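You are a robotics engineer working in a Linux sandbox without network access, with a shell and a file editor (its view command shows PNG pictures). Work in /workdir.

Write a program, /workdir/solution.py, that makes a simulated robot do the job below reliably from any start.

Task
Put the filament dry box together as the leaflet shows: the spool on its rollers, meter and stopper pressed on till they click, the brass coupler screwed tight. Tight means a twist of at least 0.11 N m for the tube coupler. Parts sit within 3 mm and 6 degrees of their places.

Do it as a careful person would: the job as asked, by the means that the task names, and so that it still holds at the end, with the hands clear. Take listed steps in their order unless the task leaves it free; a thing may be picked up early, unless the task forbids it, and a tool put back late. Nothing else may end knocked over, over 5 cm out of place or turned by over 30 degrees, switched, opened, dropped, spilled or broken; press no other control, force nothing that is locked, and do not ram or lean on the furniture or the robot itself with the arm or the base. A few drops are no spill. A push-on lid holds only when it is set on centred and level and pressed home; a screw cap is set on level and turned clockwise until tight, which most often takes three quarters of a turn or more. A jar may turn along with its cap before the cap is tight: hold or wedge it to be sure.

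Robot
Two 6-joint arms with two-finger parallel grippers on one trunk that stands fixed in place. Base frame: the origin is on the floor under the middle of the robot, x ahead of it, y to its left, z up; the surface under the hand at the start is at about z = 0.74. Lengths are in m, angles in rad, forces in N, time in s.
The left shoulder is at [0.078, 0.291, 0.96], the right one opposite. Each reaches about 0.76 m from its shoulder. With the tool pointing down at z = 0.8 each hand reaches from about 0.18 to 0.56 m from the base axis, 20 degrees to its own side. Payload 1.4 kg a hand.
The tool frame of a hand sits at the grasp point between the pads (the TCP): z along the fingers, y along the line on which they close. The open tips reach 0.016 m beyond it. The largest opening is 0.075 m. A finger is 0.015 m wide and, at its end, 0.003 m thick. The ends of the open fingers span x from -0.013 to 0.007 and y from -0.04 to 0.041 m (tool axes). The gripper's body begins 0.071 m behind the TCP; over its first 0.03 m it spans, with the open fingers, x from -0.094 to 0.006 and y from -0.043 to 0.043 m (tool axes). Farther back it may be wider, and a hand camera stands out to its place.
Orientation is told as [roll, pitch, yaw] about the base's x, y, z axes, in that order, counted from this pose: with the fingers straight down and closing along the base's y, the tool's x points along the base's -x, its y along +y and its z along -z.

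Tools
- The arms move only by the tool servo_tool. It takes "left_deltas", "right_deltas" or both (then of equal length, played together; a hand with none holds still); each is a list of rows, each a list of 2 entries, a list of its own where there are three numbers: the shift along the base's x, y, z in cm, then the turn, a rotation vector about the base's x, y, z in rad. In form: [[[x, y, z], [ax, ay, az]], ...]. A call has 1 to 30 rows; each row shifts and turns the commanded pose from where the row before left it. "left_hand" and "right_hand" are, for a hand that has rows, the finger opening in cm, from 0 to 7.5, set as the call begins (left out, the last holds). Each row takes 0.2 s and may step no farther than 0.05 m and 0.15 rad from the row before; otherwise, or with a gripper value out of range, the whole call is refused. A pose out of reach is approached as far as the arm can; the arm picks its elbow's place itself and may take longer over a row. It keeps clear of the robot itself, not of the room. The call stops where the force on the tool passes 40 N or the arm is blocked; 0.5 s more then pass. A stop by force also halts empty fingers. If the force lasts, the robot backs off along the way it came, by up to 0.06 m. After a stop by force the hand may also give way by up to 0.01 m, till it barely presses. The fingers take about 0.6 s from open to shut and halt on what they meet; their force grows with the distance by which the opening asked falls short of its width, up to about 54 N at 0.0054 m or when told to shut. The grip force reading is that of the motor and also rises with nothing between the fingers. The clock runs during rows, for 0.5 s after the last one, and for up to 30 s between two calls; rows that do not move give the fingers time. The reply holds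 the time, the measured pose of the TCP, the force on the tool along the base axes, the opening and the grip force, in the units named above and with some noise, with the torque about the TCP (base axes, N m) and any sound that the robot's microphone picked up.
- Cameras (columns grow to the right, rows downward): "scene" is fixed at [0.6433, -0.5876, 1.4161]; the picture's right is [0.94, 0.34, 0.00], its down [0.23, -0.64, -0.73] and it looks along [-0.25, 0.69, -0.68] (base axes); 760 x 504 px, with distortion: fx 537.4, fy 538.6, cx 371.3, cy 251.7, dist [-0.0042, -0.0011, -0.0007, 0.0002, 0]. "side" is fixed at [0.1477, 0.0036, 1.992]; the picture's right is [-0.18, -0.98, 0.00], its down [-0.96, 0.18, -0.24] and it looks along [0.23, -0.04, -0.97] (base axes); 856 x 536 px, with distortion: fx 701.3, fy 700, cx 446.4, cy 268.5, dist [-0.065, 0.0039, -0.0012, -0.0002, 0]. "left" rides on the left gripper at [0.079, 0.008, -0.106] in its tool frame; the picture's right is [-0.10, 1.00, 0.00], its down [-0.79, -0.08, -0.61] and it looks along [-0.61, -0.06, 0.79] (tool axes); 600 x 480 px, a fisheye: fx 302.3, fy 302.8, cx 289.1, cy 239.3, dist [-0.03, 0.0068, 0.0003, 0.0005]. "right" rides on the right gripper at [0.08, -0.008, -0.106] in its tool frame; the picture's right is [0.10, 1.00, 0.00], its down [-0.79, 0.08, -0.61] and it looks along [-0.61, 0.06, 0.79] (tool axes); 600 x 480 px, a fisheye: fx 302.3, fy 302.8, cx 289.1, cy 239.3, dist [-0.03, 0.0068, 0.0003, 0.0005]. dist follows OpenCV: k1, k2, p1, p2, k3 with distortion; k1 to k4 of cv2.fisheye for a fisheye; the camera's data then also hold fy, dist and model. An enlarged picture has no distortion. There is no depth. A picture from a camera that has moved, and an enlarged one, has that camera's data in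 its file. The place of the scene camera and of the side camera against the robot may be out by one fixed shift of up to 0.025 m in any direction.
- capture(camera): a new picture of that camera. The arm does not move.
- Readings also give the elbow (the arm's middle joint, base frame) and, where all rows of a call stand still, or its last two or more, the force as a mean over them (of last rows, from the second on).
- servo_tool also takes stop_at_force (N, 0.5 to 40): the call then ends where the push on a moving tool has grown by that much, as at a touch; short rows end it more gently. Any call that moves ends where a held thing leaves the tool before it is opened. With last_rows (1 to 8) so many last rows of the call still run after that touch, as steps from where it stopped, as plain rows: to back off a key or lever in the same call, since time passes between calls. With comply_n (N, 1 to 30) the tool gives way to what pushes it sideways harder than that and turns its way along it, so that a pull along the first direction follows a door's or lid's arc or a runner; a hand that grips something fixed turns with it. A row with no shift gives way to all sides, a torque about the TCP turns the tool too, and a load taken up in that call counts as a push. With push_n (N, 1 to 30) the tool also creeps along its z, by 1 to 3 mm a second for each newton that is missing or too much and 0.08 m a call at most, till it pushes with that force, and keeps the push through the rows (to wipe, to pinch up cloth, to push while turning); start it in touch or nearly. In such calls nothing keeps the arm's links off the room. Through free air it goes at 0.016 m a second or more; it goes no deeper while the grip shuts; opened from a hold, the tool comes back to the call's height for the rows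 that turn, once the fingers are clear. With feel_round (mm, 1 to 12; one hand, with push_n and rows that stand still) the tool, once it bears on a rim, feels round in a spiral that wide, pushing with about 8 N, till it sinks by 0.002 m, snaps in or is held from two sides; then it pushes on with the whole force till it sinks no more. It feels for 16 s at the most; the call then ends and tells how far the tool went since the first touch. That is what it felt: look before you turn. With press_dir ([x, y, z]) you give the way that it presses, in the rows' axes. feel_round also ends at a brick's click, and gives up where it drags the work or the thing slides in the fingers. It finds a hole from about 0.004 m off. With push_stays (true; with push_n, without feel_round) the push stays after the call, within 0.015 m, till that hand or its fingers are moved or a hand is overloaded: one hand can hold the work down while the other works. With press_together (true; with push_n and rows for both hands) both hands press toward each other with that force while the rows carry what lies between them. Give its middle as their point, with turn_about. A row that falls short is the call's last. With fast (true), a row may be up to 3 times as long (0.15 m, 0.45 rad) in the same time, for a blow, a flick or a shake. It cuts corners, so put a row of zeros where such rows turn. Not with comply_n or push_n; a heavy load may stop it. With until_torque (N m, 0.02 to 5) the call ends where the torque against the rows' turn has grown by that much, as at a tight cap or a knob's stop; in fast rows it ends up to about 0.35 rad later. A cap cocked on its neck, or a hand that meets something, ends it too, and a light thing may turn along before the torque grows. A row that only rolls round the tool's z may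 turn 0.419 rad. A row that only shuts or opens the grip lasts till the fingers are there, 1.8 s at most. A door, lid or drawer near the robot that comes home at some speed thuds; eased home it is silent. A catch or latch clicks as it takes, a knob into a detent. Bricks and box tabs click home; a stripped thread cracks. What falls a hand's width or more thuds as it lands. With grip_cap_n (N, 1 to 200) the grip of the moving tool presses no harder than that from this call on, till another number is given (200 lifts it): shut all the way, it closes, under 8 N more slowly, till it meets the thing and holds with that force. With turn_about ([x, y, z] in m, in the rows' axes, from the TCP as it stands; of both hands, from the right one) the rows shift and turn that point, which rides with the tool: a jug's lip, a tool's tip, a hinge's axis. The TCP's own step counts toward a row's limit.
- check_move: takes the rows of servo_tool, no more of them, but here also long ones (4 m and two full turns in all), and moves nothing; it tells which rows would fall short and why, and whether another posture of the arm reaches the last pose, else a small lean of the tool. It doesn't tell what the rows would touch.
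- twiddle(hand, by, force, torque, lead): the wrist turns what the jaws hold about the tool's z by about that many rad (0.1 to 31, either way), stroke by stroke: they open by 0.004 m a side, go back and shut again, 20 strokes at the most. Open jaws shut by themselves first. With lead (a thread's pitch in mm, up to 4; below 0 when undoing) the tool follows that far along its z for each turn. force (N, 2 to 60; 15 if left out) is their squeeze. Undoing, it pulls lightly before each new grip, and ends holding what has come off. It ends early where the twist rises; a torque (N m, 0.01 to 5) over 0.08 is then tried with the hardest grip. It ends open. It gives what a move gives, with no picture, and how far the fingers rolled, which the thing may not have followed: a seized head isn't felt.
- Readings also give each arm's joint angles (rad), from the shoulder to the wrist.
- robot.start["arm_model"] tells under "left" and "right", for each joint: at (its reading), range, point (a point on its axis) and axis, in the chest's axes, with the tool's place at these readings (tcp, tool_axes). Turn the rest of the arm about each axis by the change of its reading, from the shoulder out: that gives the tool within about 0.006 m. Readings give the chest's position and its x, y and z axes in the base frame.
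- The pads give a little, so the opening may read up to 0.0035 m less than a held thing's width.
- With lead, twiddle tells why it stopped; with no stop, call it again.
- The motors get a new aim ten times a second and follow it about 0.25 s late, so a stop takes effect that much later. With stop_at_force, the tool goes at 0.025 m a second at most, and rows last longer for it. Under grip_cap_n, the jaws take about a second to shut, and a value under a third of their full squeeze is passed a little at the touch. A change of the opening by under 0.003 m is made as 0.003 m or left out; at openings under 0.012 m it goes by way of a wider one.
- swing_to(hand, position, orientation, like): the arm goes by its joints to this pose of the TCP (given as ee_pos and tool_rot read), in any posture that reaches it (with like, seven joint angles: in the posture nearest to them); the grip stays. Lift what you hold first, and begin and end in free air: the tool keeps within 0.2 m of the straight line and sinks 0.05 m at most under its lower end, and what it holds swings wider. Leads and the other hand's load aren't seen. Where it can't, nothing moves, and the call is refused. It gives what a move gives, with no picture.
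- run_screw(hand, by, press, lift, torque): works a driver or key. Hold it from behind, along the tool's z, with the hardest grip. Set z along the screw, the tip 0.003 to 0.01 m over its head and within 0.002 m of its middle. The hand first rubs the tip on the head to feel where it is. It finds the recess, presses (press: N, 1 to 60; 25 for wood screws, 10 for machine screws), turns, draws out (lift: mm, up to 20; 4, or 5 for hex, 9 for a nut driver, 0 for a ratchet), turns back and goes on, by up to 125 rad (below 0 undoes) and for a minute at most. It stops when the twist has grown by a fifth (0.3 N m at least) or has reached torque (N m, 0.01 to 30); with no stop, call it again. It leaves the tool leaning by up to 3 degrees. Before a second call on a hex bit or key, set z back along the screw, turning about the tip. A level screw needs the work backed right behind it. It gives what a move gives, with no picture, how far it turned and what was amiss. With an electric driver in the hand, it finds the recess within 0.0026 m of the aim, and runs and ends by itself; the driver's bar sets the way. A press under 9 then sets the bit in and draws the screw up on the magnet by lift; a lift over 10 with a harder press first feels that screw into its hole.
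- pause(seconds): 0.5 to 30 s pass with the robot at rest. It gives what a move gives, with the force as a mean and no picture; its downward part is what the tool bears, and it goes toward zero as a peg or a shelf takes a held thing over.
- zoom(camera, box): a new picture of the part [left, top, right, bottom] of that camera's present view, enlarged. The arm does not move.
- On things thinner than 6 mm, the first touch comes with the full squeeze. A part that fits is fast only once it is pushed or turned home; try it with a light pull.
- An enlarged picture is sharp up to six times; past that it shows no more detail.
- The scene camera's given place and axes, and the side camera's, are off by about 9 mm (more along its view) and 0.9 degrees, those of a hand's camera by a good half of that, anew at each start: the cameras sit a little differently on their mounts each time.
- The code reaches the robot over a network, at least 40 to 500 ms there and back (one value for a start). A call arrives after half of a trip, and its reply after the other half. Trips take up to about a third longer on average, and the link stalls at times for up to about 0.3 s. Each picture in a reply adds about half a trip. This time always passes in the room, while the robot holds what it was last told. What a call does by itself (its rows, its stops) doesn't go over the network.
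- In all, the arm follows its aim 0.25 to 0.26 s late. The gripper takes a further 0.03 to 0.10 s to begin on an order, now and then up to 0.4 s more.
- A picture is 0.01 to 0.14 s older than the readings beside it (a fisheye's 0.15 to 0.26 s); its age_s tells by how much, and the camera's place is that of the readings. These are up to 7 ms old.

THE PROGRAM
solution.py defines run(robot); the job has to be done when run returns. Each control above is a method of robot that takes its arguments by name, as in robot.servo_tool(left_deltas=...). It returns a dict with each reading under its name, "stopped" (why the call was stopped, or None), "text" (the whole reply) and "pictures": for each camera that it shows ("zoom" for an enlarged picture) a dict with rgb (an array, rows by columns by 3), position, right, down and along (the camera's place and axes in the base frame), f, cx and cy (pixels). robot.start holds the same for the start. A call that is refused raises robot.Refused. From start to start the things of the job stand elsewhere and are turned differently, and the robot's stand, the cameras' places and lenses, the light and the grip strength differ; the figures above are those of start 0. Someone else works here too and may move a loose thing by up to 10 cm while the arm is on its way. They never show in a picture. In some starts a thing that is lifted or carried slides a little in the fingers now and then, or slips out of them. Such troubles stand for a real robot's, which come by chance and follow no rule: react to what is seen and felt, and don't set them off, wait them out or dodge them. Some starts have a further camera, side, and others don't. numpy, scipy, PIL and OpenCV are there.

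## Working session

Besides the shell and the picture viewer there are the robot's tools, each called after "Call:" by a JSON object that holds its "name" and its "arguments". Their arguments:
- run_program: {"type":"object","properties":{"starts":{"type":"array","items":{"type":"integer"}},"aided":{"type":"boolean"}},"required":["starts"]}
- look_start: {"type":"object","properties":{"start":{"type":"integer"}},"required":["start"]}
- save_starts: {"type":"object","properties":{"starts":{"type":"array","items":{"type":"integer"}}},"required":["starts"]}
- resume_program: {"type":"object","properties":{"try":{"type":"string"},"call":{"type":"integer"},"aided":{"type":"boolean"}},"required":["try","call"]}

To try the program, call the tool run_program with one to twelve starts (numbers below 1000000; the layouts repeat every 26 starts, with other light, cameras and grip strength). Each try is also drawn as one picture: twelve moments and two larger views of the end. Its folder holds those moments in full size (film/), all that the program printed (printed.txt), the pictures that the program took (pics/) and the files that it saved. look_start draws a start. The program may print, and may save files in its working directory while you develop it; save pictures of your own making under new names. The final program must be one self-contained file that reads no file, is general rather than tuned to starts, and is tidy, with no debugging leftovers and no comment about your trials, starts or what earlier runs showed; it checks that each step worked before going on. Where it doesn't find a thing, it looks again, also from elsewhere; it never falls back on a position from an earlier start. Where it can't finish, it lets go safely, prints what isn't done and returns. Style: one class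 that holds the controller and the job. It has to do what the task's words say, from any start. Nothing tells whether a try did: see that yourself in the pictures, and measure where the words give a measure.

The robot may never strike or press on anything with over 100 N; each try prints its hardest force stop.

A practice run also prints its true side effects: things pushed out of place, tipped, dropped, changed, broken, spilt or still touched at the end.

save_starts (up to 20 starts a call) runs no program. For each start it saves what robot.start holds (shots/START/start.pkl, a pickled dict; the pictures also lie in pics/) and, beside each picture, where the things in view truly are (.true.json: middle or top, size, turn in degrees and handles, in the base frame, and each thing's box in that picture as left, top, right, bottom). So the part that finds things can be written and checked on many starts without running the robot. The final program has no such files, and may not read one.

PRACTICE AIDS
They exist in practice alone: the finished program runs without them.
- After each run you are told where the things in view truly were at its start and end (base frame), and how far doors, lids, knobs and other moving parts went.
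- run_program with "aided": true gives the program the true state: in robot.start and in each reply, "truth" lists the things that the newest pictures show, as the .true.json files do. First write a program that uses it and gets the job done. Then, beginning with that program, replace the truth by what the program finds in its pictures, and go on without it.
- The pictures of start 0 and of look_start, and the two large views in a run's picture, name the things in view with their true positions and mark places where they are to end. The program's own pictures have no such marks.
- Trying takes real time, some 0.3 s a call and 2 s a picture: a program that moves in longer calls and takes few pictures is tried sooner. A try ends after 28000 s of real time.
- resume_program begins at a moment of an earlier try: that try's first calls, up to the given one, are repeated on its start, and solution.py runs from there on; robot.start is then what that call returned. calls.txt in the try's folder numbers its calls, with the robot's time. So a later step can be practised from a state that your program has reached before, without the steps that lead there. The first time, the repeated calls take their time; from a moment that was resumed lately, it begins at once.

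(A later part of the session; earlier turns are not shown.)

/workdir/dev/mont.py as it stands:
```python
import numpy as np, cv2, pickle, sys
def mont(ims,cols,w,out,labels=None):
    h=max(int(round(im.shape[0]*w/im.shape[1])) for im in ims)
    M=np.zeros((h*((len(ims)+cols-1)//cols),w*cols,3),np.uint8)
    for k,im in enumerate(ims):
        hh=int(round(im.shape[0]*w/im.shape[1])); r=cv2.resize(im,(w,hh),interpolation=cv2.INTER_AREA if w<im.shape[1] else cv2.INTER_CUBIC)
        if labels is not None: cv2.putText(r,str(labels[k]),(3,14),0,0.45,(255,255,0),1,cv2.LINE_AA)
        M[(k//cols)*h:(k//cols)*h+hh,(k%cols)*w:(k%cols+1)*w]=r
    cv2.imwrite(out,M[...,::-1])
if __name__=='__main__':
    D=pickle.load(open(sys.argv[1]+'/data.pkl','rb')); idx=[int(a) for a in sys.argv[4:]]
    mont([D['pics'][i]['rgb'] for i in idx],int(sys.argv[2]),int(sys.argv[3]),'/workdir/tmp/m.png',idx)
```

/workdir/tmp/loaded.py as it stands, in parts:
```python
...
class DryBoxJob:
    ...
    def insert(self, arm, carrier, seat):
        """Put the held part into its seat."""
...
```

```bash
cd /workdir; cat src/i_hands.py
```

```text
    # ------------------------------------------------------------ choosing a grasp

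    def effort(self, arm, tools, openings, solids, rise, margin=0.06):
        """Cost of each tool pose for coming in along the fingers and for lifting from there; inf where it can't be.

        Postures like those in which something has gone wrong cost more.
        """
        stops = [tools, tools @ shift(-Z * 0.02), tools @ shift(-Z * STANDOFF), shift(Z * rise / 2) @ tools, shift(Z * rise) @ tools]
        joints = joints_for(arm, np.array(stops))
        rooms, gap = joint_room(joints), np.full(len(tools), -1.0)
        for opening in np.unique(openings):
            chosen = (rooms.min(0) > margin) & (openings == opening) & (tools[:, 2, 2] < 0.1)
            if chosen.any():
                gaps = arm_clearance(arm, joints[:, chosen].reshape(-1, 6), hand_balls(opening), solids)
                gap[chosen] = gaps.reshape(len(stops), -1).min(0)
        cost = np.full(len(tools), np.inf)
        good = gap > (margin - 0.06) / 15
        eyes, spots = (stops[2][good] @ arm.mount)[:, :3, 3], tools[good, :3, 3]
        blind = 0.8 * ~in_sight(eyes, spots + Z * 0.015, solids) + 3 * ~in_sight(eyes, spots - Z * 0.02, BODY)
        tilt = np.arccos(np.clip(-tools[good, 2, 2], -1, 1))
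        cost[good] = (tilt ** 2 + 10 * np.maximum(tilt - 0.88, 0) + 2 * tools[good, 2, 1] ** 2 + blind
                      + 4 * np.maximum(0.25 - rooms[0, good], 0) + 5 * np.maximum(0.16 - rooms.min(0)[good], 0)
                      + 120 * np.maximum(0.006 - gap[good], 0) + np.maximum(1.2 - joints[0, good, 2], 0)
                      + sum(np.exp(-length((joints[0, good] - mishap) / 0.4) ** 2) for mishap in arm.mishaps))
        return cost

    def best_turns(self, arm, thing, frames, grips, stage, solids, margin=0.06):
        """For each grip, the least cost of having a part so in one of some frames, and the pose that has it.

        stage is "take", "seat" or "screw". Screwing costs less where the hand can turn on for long.
        """
        poses = np.concatenate([frame @ thing.kind.turns for frame in frames])
        tools = poses[None] @ grips.tools[:, None]
        openings = np.minimum(grips.widths + SPARE / (2 if stage == "seat" else 1), OPEN)
        rise = {"seat": thing.kind.looks[0], "screw": 0.005}.get(stage, max(LIFT, self.depth_in_seat(thing, frames[0])))
        costs = self.effort(arm, tools.reshape(-1, 4, 4), np.repeat(openings, len(poses)), solids, rise, margin)
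        costs = costs.reshape(tools.shape[:2])
        if stage == "screw":
            steps = np.cumprod([np.isfinite(np.roll(costs, k, 1)) for k in range(1, STROKE + 1)], 0).sum(0)
            costs = np.where(steps > 1, costs + STROKE / np.maximum(steps, 1), np.inf)
        return costs.min(1), poses[costs.argmin(1)]

    def depth_in_seat(self, thing, frame):
        """How far a part in some pose has to go up to be clear of its seat."""
        offsets = [(frame - seat)[:3, 3] for seat in self.free_seats(thing)[1]]
        return max([0] + [thing.kind.looks[0] - offset[2] for offset in offsets if length(offset[:2]) < 0.04 and offset[2] > -0.03])

    def access(self, thing, frames, stage):
        """For each arm and each grip of a part, the cost of having it so in one of some frames, and the best pose."""
        both = [self.best_turns(arm, thing, frames, thing.kind.grips, stage, self.obstacles(thing)) for arm in self.arms]
        return Record(costs=np.array([costs for costs, _ in both]) + thing.kind.grips.costs / 2, poses=[poses for _, poses in both])

    def grounded(self, thing, frame=None):
        """A thing's pose, or another one for it, raised if it would reach into what it lies on."""
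        frame = thing.pose if frame is None else frame
        corners = carry(frame, thing.kind.shape.corners)
        return shift(Z * np.clip(np.max(np.where(self.on_board(corners), BOARD, TABLE) - corners[:, 2]), 0, 0.008)) @ frame

    def on_board(self, points, border=0.002):
        return (np.abs(carry(inverse(self.board.pose), points)[..., :2]) < self.board.kind.solids[0].half[:2] - border).all(-1)

    def joined(self, thing, taking, setting, carrier):
        """The cheapest way to take a part and to set it down with one grip."""
        costs = taking.costs + setting.costs
        arm, k = np.unravel_index(costs.argmin(), costs.shape)
        return Record(thing=thing, arm=self.arms[arm], cost=costs[arm, k], width=thing.kind.grips.widths[k], carrier=carrier,
                      grip=inverse(self.grounded(thing)) @ taking.poses[arm][k] @ thing.kind.grips.tools[k],
                      seat=inverse(carrier.pose) @ setting.poses[arm][k])

    def places_aside(self, thing, *avoided, targets=HANDY):
        """Poses in which a part can stand on bare places of the board, near some targets but away from some things.

        Where any place will do, it may also stay the way that it lies, and its ends may hang over the board's edge.
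        """
        spots = carry(self.board.pose, block(np.arange(-0.27, 0.28, 0.015), np.arange(-0.135, 0.14, 0.015), (0.006,)))
        solids = self.obstacles(thing)[len(FURNITURE) + 1:] + BODY
        apart = np.min([length(spots - other.pose[:3, 3]) for other in (self.things["base"], *avoided)], 0)
        places, rests, face = [], thing.kind.stands, np.abs(thing.pose[2, :3]).argmax()
        if targets is ALL_OVER and abs(thing.pose[2, face]) > np.cos(25 * DEG):
            down = swing(thing.pose[:3, face] * np.sign(thing.pose[2, face]), Z) if face < 2 else np.eye(3)
            rests = rests + yawed(45, 360, pose(down @ thing.pose[:3, :3]))
        for rest in rests:
            middle = carry(rest, thing.kind.shape.centre)
            rest = shift(-np.r_[middle[:2], carry(rest, thing.kind.shape.corners)[:, 2].min()]) @ rest
            centres, radii = carry(rest, thing.kind.balls[:, :3]), thing.kind.balls[:, 3]
            outline, low = spots[:, None] + centres * [1, 1, 0] + Z * 0.008, centres[:, 2] - radii < 0.01
            low &= length(centres[:, :2]) < (0.04 if targets is ALL_OVER else 1)
            room = np.min([(distance_to(solid, outline) - radii).min(1) for solid in solids], 0)
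            usable = (room > 0.015) & self.on_board(outline[:, low], radii[low, None] + 0.004).all(1)
            for target in targets:
                merit = np.minimum(room, 0.06) + 0.5 * np.minimum(apart, 0.17) - 0.1 * len(targets) * length(spots[:, :2] - target)
                place = shift(spots[np.where(usable, merit, -9).argmax()]) @ rest
                if usable.any() and not any(np.allclose(place, other, atol=0.04) for other in places):
                    places.append(place)
        return places

    def handy_seats(self, thing):
        """The free seats of a part; the hood's only the way round in which the coupler will be easy enough to turn."""
        seats, coupler, costs = self.free_seats(thing)[1], self.things["coupler"], []
        if thing.name != "hood":
            return seats
        for seat in seats:
            with self.supposing({"hood": seat}):
                costs.append(self.access(coupler, self.free_seats(coupler)[1], "screw").costs.min())
        return [seat for seat, cost in zip(seats, costs) if cost <= max(min(costs) + 0.2, HARD_TO_TURN)]

    def own_move(self, thing, targets):
        """The cheapest way to start a part toward its seat: straight there, or to a place where it can be grasped anew."""
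        carrier, seats = self.free_seats(thing)[0], self.handy_seats(thing)
        if thing.kind is UPSET_METER:      # it has to lie face up first
            carrier, seats = self.board, [place for place in self.places_aside(thing, targets=targets) if place[2, 2] > 0.7]
        taking, seating = self.access(thing, [self.grounded(thing)], "take"), self.access(thing, seats, "seat")
        plans = [self.joined(thing, taking, seating, carrier)]
        if plans[0].cost > 1.5 * DETOUR and np.isfinite(taking.costs.min() + seating.costs.min()):
            stages = [self.access(thing, [place], "take") for place in self.places_aside(thing, targets=targets)
                      if length(between(place, thing.pose) * np.repeat([1, 0.1], 3)) > 0.03]
            onward = [(stage.costs + seating.costs).min() + DETOUR for stage in stages]
            for stage, cost in zip(stages, onward):
                plans.append(self.joined(thing, taking, stage, self.board))
                plans[-1].cost += min(cost, *((stage.costs + other.costs).min() + DETOUR + rest for other, rest in zip(stages, onward)))
        return cheapest(plans)

    @contextlib.contextmanager
    def supposing(self, poses):
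        """Plan as if some things had other poses, given by their names."""
        real = {name: self.things[name].pose for name in poses}
        for name in poses:
            self.things[name].pose = poses[name]
        try:
            yield
        finally:
            for name in poses:
                self.things[name].pose = real[name]

    def cost_if(self, thing, poses, targets=HANDY):
        with self.supposing(poses):
            return self.own_move(thing, targets).cost

    def making_way(self, other, thing, poses, targets=HANDY):
        """The move of a loose part to the place where it best lets a part be fitted, with some poses supposed by then."""
        taking = self.access(other, [self.grounded(other)], "take")
        places = self.places_aside(other, thing, other, targets=targets) if np.isfinite(taking.costs.min()) else []
        plans = sorted((self.joined(other, taking, self.access(other, [place], "take"), self.board) for place in places),
                       key=lambda plan: plan.cost)[:8]
        for plan in plans:
            if np.isfinite(plan.cost):
                plan.cost += self.cost_if(thing, {**poses, other.name: self.board.pose @ plan.seat}, targets)
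        return cheapest(plans)

    def clearing(self, thing, targets):
        """A move that takes one of one or two loose parts out of the way of another."""
        ends = [frame[:2, 3] for frame in (thing.pose, *self.free_seats(thing)[1])]
        near = [other for other in self.things.values() if other is not thing and other.kind.name in SEATS and other.carrier is None
                and length(ends - other.pose[:2, 3]).min() < 0.15 + other.kind.size / 2]
        for count in (1, 2):
            plans = []
            for group in itertools.combinations(near, count):
                gone = {other.name: shift(-Z) @ other.pose for other in group}
                if np.isfinite(self.cost_if(thing, gone, targets)):
                    plans += [self.making_way(other, thing, gone, targets) for other in group]
            if np.isfinite(cheapest(plans).cost):
                break
        return cheapest(plans)

    def fetching(self):
        """A move that takes a loose small part out from behind the base, if the finished box would be badly in its way."""
        finished = {name: self.free_seats(self.things[name])[1][0] for name in PARTS if name not in FASTENED}
        hood_seats = self.handy_seats(self.things["hood"])
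        for thing in (self.things[name] for name in FASTENED if self.things[name].carrier is None):
            later = min(self.cost_if(thing, {**finished, "hood": seat}) for seat in hood_seats)
            if later > DETOUR:
                plan = self.making_way(thing, thing, finished)
                if plan.cost + DETOUR / 2 < later:
                    return plan
        return cheapest([])

    def plan(self, thing):
        """The next move that brings a part nearer to being home."""
        if thing.carrier:
            gripping = self.access(thing, [thing.pose], "screw")
            ways = [lambda: self.joined(thing, gripping, gripping, thing.carrier)]
        else:
            ways = [self.fetching] * (thing.name not in FASTENED)
            ways += [functools.partial(way, thing, targets) for targets in (HANDY, ALL_OVER) for way in (self.own_move, self.clearing)]
        for way in ways:
            plan = way()
            if np.isfinite(plan.cost):
                return plan
        raise self.missing(thing, "can't be grasped as it seems to lie")

    # ------------------------------------------------------------ taking and setting down

    def grasp(self, plan):
        """Shut the fingers on a part as planned."""
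        arm, thing = plan.arm, plan.thing
        self.choose(arm)
        self.travel(arm, joints_for(arm, self.grounded(thing) @ plan.grip @ shift(-Z * STANDOFF)), min(plan.width + SPARE, OPEN))
        if not self.examine(arm, thing):
            raise Trouble(f"the {thing.name} lies otherwise than it seemed")
        arm.engaged = True
        self.glide(arm, thing.pose @ plan.grip @ shift(-Z * 0.022))
        self.settle(arm, thing.pose @ plan.grip @ shift(-Z * 0.022), within=(2 * MM, 4 * MM, 0.04), tries=3)
        self.glide(arm, thing.pose @ plan.grip, 0.006, fine=True)
        self.refit(thing, self.close_up(arm, thing), (0.0015, 0.03))
        self.settle(arm, thing.pose @ plan.grip, within=(1.8 * MM, 1.5 * MM, 0.05), tries=5)
        if length(carry(true_tool(arm), PAD) - carry(thing.pose @ plan.grip, PAD)) > OFF_GRIP:
            raise Trouble(f"the fingers don't come to rest at the {thing.name}")
        self.clasp(arm, thing, plan.width, plan.grip)

    def lift(self, arm):
        depth = self.depth_in_seat(arm.held, arm.held.pose)
        self.back_off(arm, Z * (depth if depth > 0.005 else LIFT))
        arm.engaged = False
        self.check_hold(arm)

    def clasp(self, arm, thing, width, grip):
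        """Shut the fingers on a part: the pads centre it and turn it square to their faces."""
        self.grip(arm, 0, grip_cap_n=thing.kind.squeeze)
        if abs(arm.opening - width + MM) > 4 * MM:
            raise self.missing(thing, "was missed by the fingers")
        seen, planned = inverse(true_tool(arm)) @ thing.pose, inverse(grip)
        square = pose(swing(seen[:3, :3] @ planned[1, :3], Y)) @ shift(-PAD) @ seen
        arm.held, arm.width, arm.load, arm.origin = thing, arm.opening, thing.kind.weight, true_tool(arm)
        arm.grasp = shift(PAD + Y * (planned[1, 3] - square[1, 3])) @ square

    def check_hold(self, arm):
        """See how the part sits in the fingers now: it can slide between the pads and swivel on them, a heavy one far."""
        thing = arm.held
        view = self.close_up(arm, thing)
        tool = true_tool(arm, view.joints)
        for swivel in (0, *FAR_SWIVELS * (thing.kind.weight > 1)):
            grasp, lever = shift(PAD) @ spin(Y * swivel) @ shift(-PAD) @ arm.grasp, np.eye(6)
            lever[:3, 3:] = np.cross(np.eye(3), grasp[:3, 3] - PAD).T
            motions = (np.kron(np.eye(2), tool[:3, :3]) @ lever)[:, [0, 2, 1, 3, 4, 5]]
            slides = np.r_[np.outer([0, 0.005, 0.01, 0.015], -motions[2, :2]), 0.004 * ring(6)]
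            steps = np.c_[slides, [0] * 4 + [0.15, -0.15] * 3] @ motions[:, [0, 1, 4]].T
            found = self.best_fit(thing, view, tool @ grasp, motions * [0.0015, 0.0015, 0.0005, 0.01, 0.03, 0.015],
                                  motions * [0.003, 0.003, 0.0005, 0.015, 0.1, 0.02], steps, 3, PLAIN)
            if found.support >= (1.5 * SURE if swivel else SURE):
                arm.grasp = inverse(tool) @ found.pose
                return self.shift_to(thing, found.pose)

    def pose_for(self, arm, frames, stage):
        """Of some frames and their like, the one that the held part can best be brought to; aside it may be askew."""
        for swivel in [0] * bool(frames) + [-ASKEW, ASKEW] * (bool(frames) and stage == "take"):
            tool = inverse(arm.grasp) @ shift(PAD) @ spin(Y * swivel) @ shift(-PAD)
            held = Record(tools=tool[None], widths=np.array([arm.width]))
            costs, poses = self.best_turns(arm, arm.held, frames, held, stage, self.obstacles(), 0.012)
            if np.isfinite(costs[0]):
                return self.grounded(arm.held, poses[0] @ tool @ arm.grasp)
        raise NoWay(f"the {arm.held.name} can't be set down from this grasp")

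    @staticmethod
    def over(arm, frame, height):
        """The tool's pose that holds its part at a height over a frame."""
        return shift(Z * height) @ frame @ inverse(arm.grasp)

    def compare(self, arm, carrier, seat):
        """Look at the held part and at its seat."""
        self.check_hold(arm)
        view = self.look_at(arm, (carrier.pose @ seat)[:3, 3], 0.05 + arm.held.kind.size / 3)
        if not self.track(carrier, view) and not arm.engaged:
            raise self.missing(carrier)

    @staticmethod
    def foot_of(arm):
        """The middle of the held part's lowest level, in the tool frame."""
        thing = arm.held
        middle = carry(thing.pose, thing.kind.shape.centre)
        return carry(inverse(true_tool(arm)), np.r_[middle[:2], carry(thing.pose, thing.kind.shape.corners)[:, 2].min()])

    def height_over(self, arm, frame):
        return arm.held.pose[2, 3] - frame[2, 3]

    def dip(self, arm, carrier, seat):
        """Line the held part up just over its seat's rim till the pictures show it so, and take it just under the rim.

        That last move is made by the shoulder alone, which keeps it on course.
        """
        rim = arm.held.kind.rim
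        for tolerance in np.array([0.7, 0.9, 0.9, 1.1, 1.3, 1.5]) * MM:
            self.compare(arm, carrier, seat)
            foot = self.foot_of(arm)
            fall = tool_slopes(arm, arm.joints, carry(true_tool(arm), foot))[:3, 1]
            hover = shift(fall / fall[2] * HOVER) @ self.over(arm, carrier.pose @ seat, rim)
            if not self.settle(arm, hover, foot, (tolerance, 2.5 * MM, 0.04), 5, fall):
                break
        step = (rim - 0.003 - self.height_over(arm, carrier.pose @ seat)) / fall[2]
        self.drive(arm, arm.joints + np.outer([0.5, 1], np.eye(6)[1] * step), fine=True, free=False)

    def lower(self, arm, frame, beyond=0.004):
        """Let the held part down toward a frame in short steps, till it is there or bears on something."""
        withheld = 0
        while withheld < np.clip(self.height_over(arm, frame), 0.003, 0.006):
            before = self.height_over(arm, frame)
            step = min(0.006, before + beyond)
            if step < 0.003:
                break
            with contextlib.suppress(NoWay):
                self.glide(arm, self.over(arm, frame, before - step), 0.0031, fine=True, free=False)
            withheld = max(0, withheld + 0.8 * step - before + self.height_over(arm, frame))

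    def bear_down(self, arm):
        """Press straight down with the fingertips, harder and harder, till something snaps in."""
        start, lead = true_tool(arm), np.zeros(6)
        for force in PRESSING:
            if "snap" in self.heard:
                break
            sunk = (carry(true_tool(arm), TIPS) - carry(start, TIPS)) * Z
            joints = joints_for(arm, shift(sunk) @ start)
            lead = lead + 0.5 * (joints - arm.joints)
            goal = joints + lead + self.give(arm, joints, TIPS, -Z * force)
            with contextlib.suppress(Bump):
                self.send(arm, [*strides(arm.command, goal, 0.002 * force), goal, goal])

    def release(self, arm, spare=SPARE / 2):
        """Let go without a jolt, and draw the hand back."""
        arm.load = 0.0
        self.relax(arm)
        arm.held = None
        self.grip(arm, arm.opening + spare)
        self.back_off(arm, -true_tool(arm)[:3, 2] * STANDOFF)
        arm.engaged = False

    def back_off(self, arm, step):
        """Shift the tool by as much of a step as the arm can."""
        for share in (1, 0.75, 0.5, 0.25):
            with contextlib.suppress(NoWay):
                return self.glide(arm, shift(step * share) @ true_tool(arm), 0.006)

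    def put_aside(self, arm, place):
        """Stand the held part on a place."""
        thing = arm.held
        self.travel(arm, joints_for(arm, self.over(arm, place, max(LIFT, self.depth_in_seat(thing, place)))))
        self.check_hold(arm)
        self.glide(arm, self.over(arm, place, 0.008), 0.006)
        self.lower(arm, place, 0.01)
        self.release(arm, SPARE)
        self.examine(arm, thing)
```

```bash
cd /workdir; grep -v '^ ' runs/051_start170/log.txt | cut -c1-200 | sed -n 92,112p; echo ...;  grep -v '^ ' runs/051_start170/log.txt | cut -c1-200 | sed -n 161,215p; cat tmp/pk.py; ls runs/051_start170 | grep -E 'o_0(19|2[0-5])'
```

```text
[174 365s]   settle [ 1.2 -1.9 -1.5] -> [ -0.9   0.5  -0.4 -25.3  -8.9   6.8] 5 steps
[175 365s]   hold open 21.6 sup 0.40 seen 0.48 moved [ 0.1 -0.   0.1  0.5  2.7  0.2]
[176 365s]   refit base sup 0.63 seen 0.12 moved [ 0.3 -0.   0.3  0.   0.3  0.1]
[178 370s]   settle [-0.7  0.5  0.1] -> [  0.2   0.5  -0.4 -27.9  -8.3  -1.6] 2 steps
[179 370s]   hold open 21.6 sup 0.41 seen 0.48 moved [-0.  -0.  -0.1  0.9 -1.6  0.5]
[180 370s]   refit base sup 0.63 seen 0.12 moved [-0.3 -0.  -0.1  0.3  0.2 -1.6]
[180 370s]   settle [-0.1  0.6 -0.6] -> [ -0.1   0.6  -0.6 -26.   -8.9  -2.8] 0 steps
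[181 373s]   dip: off [-0.7 -1.9 14.6] rim 16.5
[184 378s]   lower: off [-0.6  0.2  4.6] F [ 0.7 -2.6  8.1] 3 steps
[185 378s]   hold open 21.6 sup 0.38 seen 0.41 moved [ -0.4   0.1  -0.1  -2.2 -12.7  -1.4]
[186 378s]   refit base sup 0.61 seen 0.12 moved [-0.3  0.1 -2.5 -1.  -0.6 -7.6]
[186 378s]   entered False [0.9 7.2] 0.8deg [([138.0, -74.3, 29.5], 149.0, 0), ([78.3, 0.2, 38.5], 180.0, 3)]
[188 382s]   hold open 21.6 sup 0.40 seen 0.48 moved [ 0.4 -0.1  0.2  1.4  8.8  1. ]
[189 382s]   refit base sup 0.61 seen 0.11 moved [-0.3  0.9  1.9 -0.9  0.2 -2.9]
[194 391s]   settle [ 2.  -2.9 -5. ] -> [  0.4  -0.7  -0.  -22.1  -8.9  -9.5] 5 steps
[195 391s]   hold open 21.6 sup 0.39 seen 0.48 moved [ 0.  -0.   0.1  0.4  1.2  0.2]
[196 391s]   refit base sup 0.63 seen 0.12 moved [-0.6  0.1 -0.8  1.6  0.4 -0.5]
[197 394s]   settle [ 0.  -0.9 -0.7] -> [ -0.1  -0.6  -0.7 -22.   -5.9 -12.6] 1 steps
[198 394s]   hold open 21.6 sup 0.38 seen 0.48 moved [-0.  -0.   0.1  0.   0.8  0.8]
[199 394s]   refit base sup 0.63 seen 0.11 moved [ 0.1 -0.2 -0.  -0.1 -0.3  1.6]
[201 399s]   settle [ 0.1 -0.9 -0.6] -> [ -0.6  -0.3  -0.5 -23.   -6.3  -3.2] 2 steps
...
[301 566s]   settle [-0.3  6.  -3.6] -> [-0.2  3.4 -3.  28.4  3.2  4.1] 5 steps
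[302 566s]   hold open 21.6 sup 0.45 seen 0.49 moved [-0.1  0.  -0.   1.4  9.3 -3. ]
[303 566s]   refit base sup 0.04 seen 0.11 moved [ -4.8  -7.2  -2.2   0.5  -2.8 -10.1]
[308 576s]   settle [-0.2  3.6 -3.1] -> [ -0.1  -4.   -1.3 -16.7  -0.8  -7.3] 5 steps
[309 576s]   hold open 21.6 sup 0.42 seen 0.50 moved [ 1.5 -0.2 -1.2  3.1 33.8  2.3]
[310 576s]   refit base sup 0.01 seen 0.11 moved [-0.2  0.1  0.   0.5 -1.3 -0.3]
[315 585s]   settle [-0.4 -1.1 -2.2] -> [-1.1 -1.6 -1.7  6.1 19.7  4.1] 5 steps
[316 587s]   dip: off [ 1.9  3.4 21.1] rim 16.5
[318 591s]   lower: off [ 1.4  6.5 18.4] F [ 0.6  2.5 14.6] 2 steps
[319 591s]   hold open 21.6 sup 0.40 seen 0.52 moved [ 0.8 -0.1 -1.2  0.  43.6  4.1]
[320 591s]   refit base sup 0.01 seen 0.11 moved [ 0.1 -0.  -0.   0.6 -1.2 -0.2]
[320 591s]   entered False [ 5.7 19.3] 1.1deg [([157.8, -112.2, 29.5], 149.0, 0), ([95.7, -42.5, 58.5], 0.0, 8)]
[322 595s]   hold open 21.6 sup 0.44 seen 0.52 moved [ 0.  -0.1 -0.1  1.1 14.4  3.8]
[323 595s]   refit base sup 0.03 seen 0.11 moved [-0.5 -0.6 -0.4  0.8 -1.4 -0.5]
[328 606s]   settle [ 4.4  6.1 -7. ] -> [ -0.4  -1.6  -0.7  -2.4   1.5 -17.1] 5 steps
[329 606s]   hold open 21.6 sup 0.43 seen 0.52 moved [-0.  -0.2 -0.1 -0.   1.   7.2]
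[330 606s]   refit base sup 0.01 seen 0.11 moved [ 0.4 -0.2 -0.1  0.6 -1.2  0.4]
[335 616s]   settle [-0.5 -1.6 -0.8] -> [ -0.8  -1.1  -2.1 -20.5  10.  -15.2] 5 steps
[336 616s]   hold open 21.6 sup 0.42 seen 0.46 moved [ 0.  -0.  -0.1 -0.8  0.4  1.9]
[337 616s]   refit base sup 0.02 seen 0.11 moved [-0.8 -0.  -0.1  0.6 -1.5 -0.8]
[342 626s]   settle [-0.8 -1.1 -2.2] -> [ -0.3  -1.7  -0.8 -24.5   3.7  -2.9] 5 steps
[343 626s]   hold open 21.6 sup 0.41 seen 0.46 moved [ 0.  -0.  -0.   0.5 -0.5  0.3]
[344 626s]   refit base sup 0.04 seen 0.11 moved [ -5.4  -8.4   0.5   1.1  -4.3 -10.7]
[349 636s]   settle [-0.3 -1.7 -0.9] -> [ -0.7  -1.2  -0.6 -37.7   9.9   6.9] 5 steps
[350 636s]   hold open 21.6 sup 0.41 seen 0.46 moved [ 0.  -0.  -0.1 -0.9  0.2  0.7]
[351 636s]   refit base sup 0.03 seen 0.10 moved [ -0.5  -8.2  -0.9  -5.    1.6 -17. ]
[356 646s]   settle [-0.7 -1.2 -0.6] -> [ -0.7  -1.   -0.3 -41.4  12.8   5.9] 5 steps
[357 646s]   hold open 21.6 sup 0.40 seen 0.46 moved [-0.   0.  -0.  -0.1  0.8 -0.2]
[358 646s]   refit base sup 0.04 seen 0.11 moved [-5.2 -8.2 -1.2 -1.7 -1.2 -8.6]
[363 656s]   settle [-0.7 -1.  -0.3] -> [ -0.3  -0.2  -0.2 -42.7  14.5   6.2] 5 steps
[364 657s]   dip: off [ 0.8  0.3 19.4] rim 16.5
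[366 661s]   lower: off [ 2.6  4.  19. ] F [-1.9 -0.8 11.8] 2 steps
[367 661s]   hold open 21.6 sup 0.41 seen 0.46 moved [-0.   0.1 -0.3  0.8 30.6 -0.6]
[368 661s]   refit base sup 0.03 seen 0.12 moved [ -4.1  -7.   -2.7  -1.  -11.2  -6.3]
[368 661s]   entered False [ 4.6 19.2] 1.6deg [([158.8, -112.3, 29.5], 149.0, 0), ([96.8, -40.6, 58.5], 0.0, 10)]
[370 666s]   hold open 21.6 sup 0.36 seen 0.52 moved [ 0.1 -0.1 -0.5  6.2 34.5  2.8]
[371 666s]   refit base sup 0.02 seen 0.12 moved [ 0.7  0.   0.1  0.5 -1.1  0.5]
[376 676s]   settle [-4.1 -2.1 -9.8] -> [ -0.5   0.3   0.9  16.7   2.  -12.7] 5 steps
[377 676s]   hold open 21.6 sup 0.44 seen 0.53 moved [-0.2  0.   0.1  1.4 17.6 -1. ]
[378 676s]   refit base sup 0.02 seen 0.11 moved [-0.4 -0.3 -0.3  0.7 -1.4 -0.1]
[381 682s]   settle [-0.5  0.6  1. ] -> [  0.5   0.1  -0.2  15.5  -7.1 -13.8] 3 steps
[382 682s]   hold open 21.6 sup 0.44 seen 0.53 moved [-0.   0.   0.1  0.2  0.5 -0.7]
[383 682s]   refit base sup 0.04 seen 0.10 moved [-2.7 -5.5 -0.1  6.2 -5.5 -5.8]
[383 682s]   settle [ 0.5 -0.  -0.1] -> [  0.5  -0.   -0.1  15.9  -6.7 -14.5] 0 steps
[384 687s]   dip: off [-0.   1.1 18.2] rim 16.5
[386 690s]   lower: off [ 0.1  1.4 18. ] F [-0.1  0.2  8.7] 2 steps
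[387 690s]   hold open 21.6 sup 0.44 seen 0.53 moved [ 0.  -0.  -0.1 -0.  -0.8  0.8]
[388 690s]   refit base sup 0.03 seen 0.11 moved [-4.8 -5.7  0.8  0.4  5.8  7.3]
[388 690s]   entered False [ 1.3 20.3] 0.6deg [([158.8, -112.3, 29.5], 149.0, 0), ([99.4, -33.8, 59.5], 0.0, 7)]
[390 695s]   hold open 21.6 sup 0.44 seen 0.53 moved [ 0.   0.   0.  -0.1  1.5 -1.4]
[391 695s]   refit base sup 0.02 seen 0.11 moved [ 0.2 -0.  -0.   0.6 -1.2  0.3]
[396 705s]   settle [ 3.1  5.1 -5.8] -> [  0.8  -0.7   0.6  10.1 -20.9  -2.1] 5 steps
[397 705s]   hold open 21.6 sup 0.44 seen 0.53 moved [-0.1 -0.   0.1  0.4 -0.7  1.6]
[398 705s]   refit base sup 0.02 seen 0.11 moved [ 0.  -0.2 -0.1  0.6 -1.3  0.2]
[403 714s]   settle [ 0.8 -0.8  0.6] -> [ -0.3  -0.3   0.6  10.1 -18.5 -22.6] 5 steps
"""montage of the program's pictures nearest to some robot times: pk.py folder t1 t2 ... (kind 'w' whole)"""
import sys,glob,os,json; sys.path.insert(0,'/workdir/dev')
from mont import mont
import cv2
ims=[];labs=[]
for spec in sys.argv[3:]:
    s,ts=spec.split(':'); f='/workdir/runs/'+s
    calls=[l.split() for l in open(f+'/calls.txt') if 'capture' in l or 'zoom' in l]
    F=[p for p in sorted(glob.glob(f+'/pics/*.png'),key=lambda f:int(os.path.basename(f).split('_')[0])) if not os.path.basename(p).startswith('000_')]
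    assert len(F)==len(calls),(len(F),len(calls))
    for t in ts.split(','):
        k=min(range(len(calls)),key=lambda i:abs(float(calls[i][1])-float(t)))
        ims.append(cv2.imread(F[k])[...,::-1]); labs.append(f'{s[4:]} {calls[k][1]}s')
mont(ims,int(sys.argv[1]),int(sys.argv[2]),'/workdir/tmp/m.png',labs)
o_0195_hold.jpg
o_0196_base.jpg
o_0198_hold.jpg
o_0199_base.jpg
o_0202_hold.jpg
o_0203_base.jpg
o_0207_hold.jpg
o_0208_base.jpg
o_0213_hold.jpg
o_0214_base.jpg
o_0216_hold.jpg
o_0217_base.jpg
o_0223_hold.jpg
o_0224_base.jpg
o_0230_hold.jpg
o_0231_base.jpg
o_0237_hold.jpg
o_0238_base.jpg
o_0243_hold.jpg
o_0246_hold.jpg
o_0253_cartridge1.jpg
o_0258_cartridge1.jpg
```

```bash
cd /workdir; grep -v '^ ' runs/051_start170/log.txt | cut -c1-200 | sed -n 215,260p; python3 - <<'EOF'
import sys; sys.path.insert(0,'/workdir/dev')
from mont import mont
import cv2
N=['0180_base','0186_base','0214_base','0217_base','0224_base','0231_base','0238_base','0272_base']
mont([cv2.imread(f'/workdir/runs/051_start170/o_{n}.jpg')[...,::-1] for n in N],4,380,'/workdir/tmp/m.png',N)
EOF
```

```text
[403 714s]   settle [ 0.8 -0.8  0.6] -> [ -0.3  -0.3   0.6  10.1 -18.5 -22.6] 5 steps
[404 714s]   hold open 21.6 sup 0.43 seen 0.53 moved [-0.   0.   0.  -0.   0.4 -0.2]
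[405 714s]   refit base sup 0.02 seen 0.11 moved [ 0.1  0.1 -0.   0.6 -1.3  0.3]
[405 714s]   settle [-0.3 -0.4  0.6] -> [ -0.3  -0.4   0.6  10.4 -18.4 -22.8] 0 steps
[406 719s]   dip: off [ 1.6  1.5 18.7] rim 16.5
[408 722s]   lower: off [ 0.9  2.2 18.3] F [-2.9 -2.9  2.3] 2 steps
[409 722s]   hold open 21.6 sup 0.43 seen 0.53 moved [ 0.   0.  -0.1 -0.2  0.3 -0.1]
[410 722s]   refit base sup 0.01 seen 0.11 moved [-0.2  0.2  0.   0.5 -1.3 -0.3]
[410 722s]   entered False [ 1.5 20.4] 0.6deg [([158.8, -112.3, 29.5], 149.0, 0), ([99.4, -33.8, 59.5], 0.0, 7)]
[412 727s]   hold open 21.6 sup 0.43 seen 0.53 moved [ 0.1  0.  -0.  -0.1  1.3 -0.6]
[413 727s]   refit base sup 0.01 seen 0.11 moved [ 0.5 -0.2 -0.   0.6 -1.2  0.5]
[415 733s]   settle [ 3.1  5.1 -6.6] -> [ -0.5   0.4  -0.3   4.9 -13.3  -2.6] 2 steps
[416 733s]   hold open 21.6 sup 0.43 seen 0.53 moved [-0.  -0.  -0.  -0.1 -0.7  0.3]
[417 733s]   refit base sup 0.02 seen 0.10 moved [ 0.3 -0.8 -0.4  0.7 -1.3  1. ]
[417 733s]   settle [-0.4  0.4 -0.3] -> [ -0.4   0.4  -0.3   4.3 -13.6  -2.3] 0 steps
[418 737s]   dip: off [ 2.7  2.5 18.5] rim 16.5
[420 741s]   lower: off [ 1.5  2.9 18. ] F [ 1.1 -0.2 10.5] 2 steps
[421 741s]   hold open 21.6 sup 0.44 seen 0.53 moved [ 0.1 -0.  -0.2  0.7 -0.4  2. ]
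[422 741s]   refit base sup 0.03 seen 0.13 moved [-8.7 -1.8  0.6 -1.4 -2.2 25.4]
[422 741s]   entered False [ 2.  20.2] 0.9deg [([159.8, -112.4, 29.5], 149.0, 0), ([99.3, -35.8, 58.5], 0.0, 7)]
Trying again: the base doesn't take the cartridge 1.
[423 745s]   entered False [ 3.7 28.2] 0.4deg [([159.8, -112.4, 29.5], 149.0, 0), ([102.7, -31.1, 64.5], 1.0, 8)]
[425 747s]   hold open 21.6 sup 0.45 seen 0.53 moved [ 0.4 -0.1 -1.2  1.  -5.7  4.4]
[427 754s]   hold open 21.6 sup 0.40 seen 0.53 moved [-0.3  0.1  1.4 -0.4 11.7 -4.3]
[430 761s]   lower: off [1.3 0.5 0.2] F [-1.  -1.5  8.6] 2 steps
[434 766s]   refit cartridge 1 sup 0.45 seen 0.59 moved [ 0.9 -0.7  1.  -0.6 15.9 22.8]
[434 766s] FIND base [409.4  12.3 744.3]
[444 793s]   found [435.6 -22.1 759.3] z-axis [0.0, -0.0, 1.0] [([0.442, -0.026, 0.76], 0)]
[444 793s] TAKE cartridge 1 right cost 0.15 width 50 tilt 1 to base
[449 814s]   refit cartridge 1 sup 0.36 seen 0.62 moved [-2.   2.3 -0.9 -8.  -4.9 -1.9]
[452 820s]   settle [2.2 2.8 2.4] -> [-1.  -0.9 -1.6 -9.9 19.2  2.8] 2 steps
[454 822s]   refit cartridge 1 sup 0.31 seen 0.62 moved [-0.3  0.1 -0.4 -0.9 12.  -0.2]
[455 824s]   settle [-1.6 -1.6 -1.8] -> [ 0.3  0.5  0.7  1.  17.9  0. ] 1 steps
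[458 829s]   hold open 49.7 sup 0.44 seen 0.59 moved [  0.3  -0.   -0.6   0.6 -10.9   3. ]
[460 834s]   hold open 49.7 sup 0.45 seen 0.59 moved [-0.2  0.   0.2 -1.4  2.4 -0.3]
[461 834s]   refit base sup 0.47 seen 0.20 moved [-2.2  0.5 -0.  -1.3 -3.9 -0.1]
[463 838s]   hold open 49.7 sup 0.44 seen 0.59 moved [ 0.3  0.  -0.4 -0.5 -4.8  0.4]
[464 838s]   refit base sup 0.43 seen 0.16 moved [ 0.7  0.7  0.6  0.9 -0.5  0.7]
[465 842s]   settle [ 3.7  5.2 -1.7] -> [ 0.2 -0.1  0.  -2.5 14.7 -0.6] 1 steps
[466 842s]   hold open 49.7 sup 0.47 seen 0.59 moved [-0.1  0.   0.2 -0.2  2.9 -1.2]
[467 842s]   refit base sup 0.43 seen 0.18 moved [ 0.1  0.1 -0.2 -0.2 -0.4  1.7]
[467 842s]   settle [ 0.3 -0.1  0. ] -> [ 0.3 -0.1  0.  -2.6 11.4 -0.2] 0 steps
[468 846s]   dip: off [-1.4  0.2 13.1] rim 16.5
[471 851s]   lower: off [-0.2  0.1  0.9] F [-0.2  0.7  4.8] 3 steps
[472 851s]   hold open 49.7 sup 0.41 seen 0.46 moved [ -0.1  -0.   -1.9  -6.  -24.2   2.7]
[473 851s]   refit base sup 0.42 seen 0.14 moved [-0.2 -0.1 -0.6  0.1 -0.2 -1.6]
```

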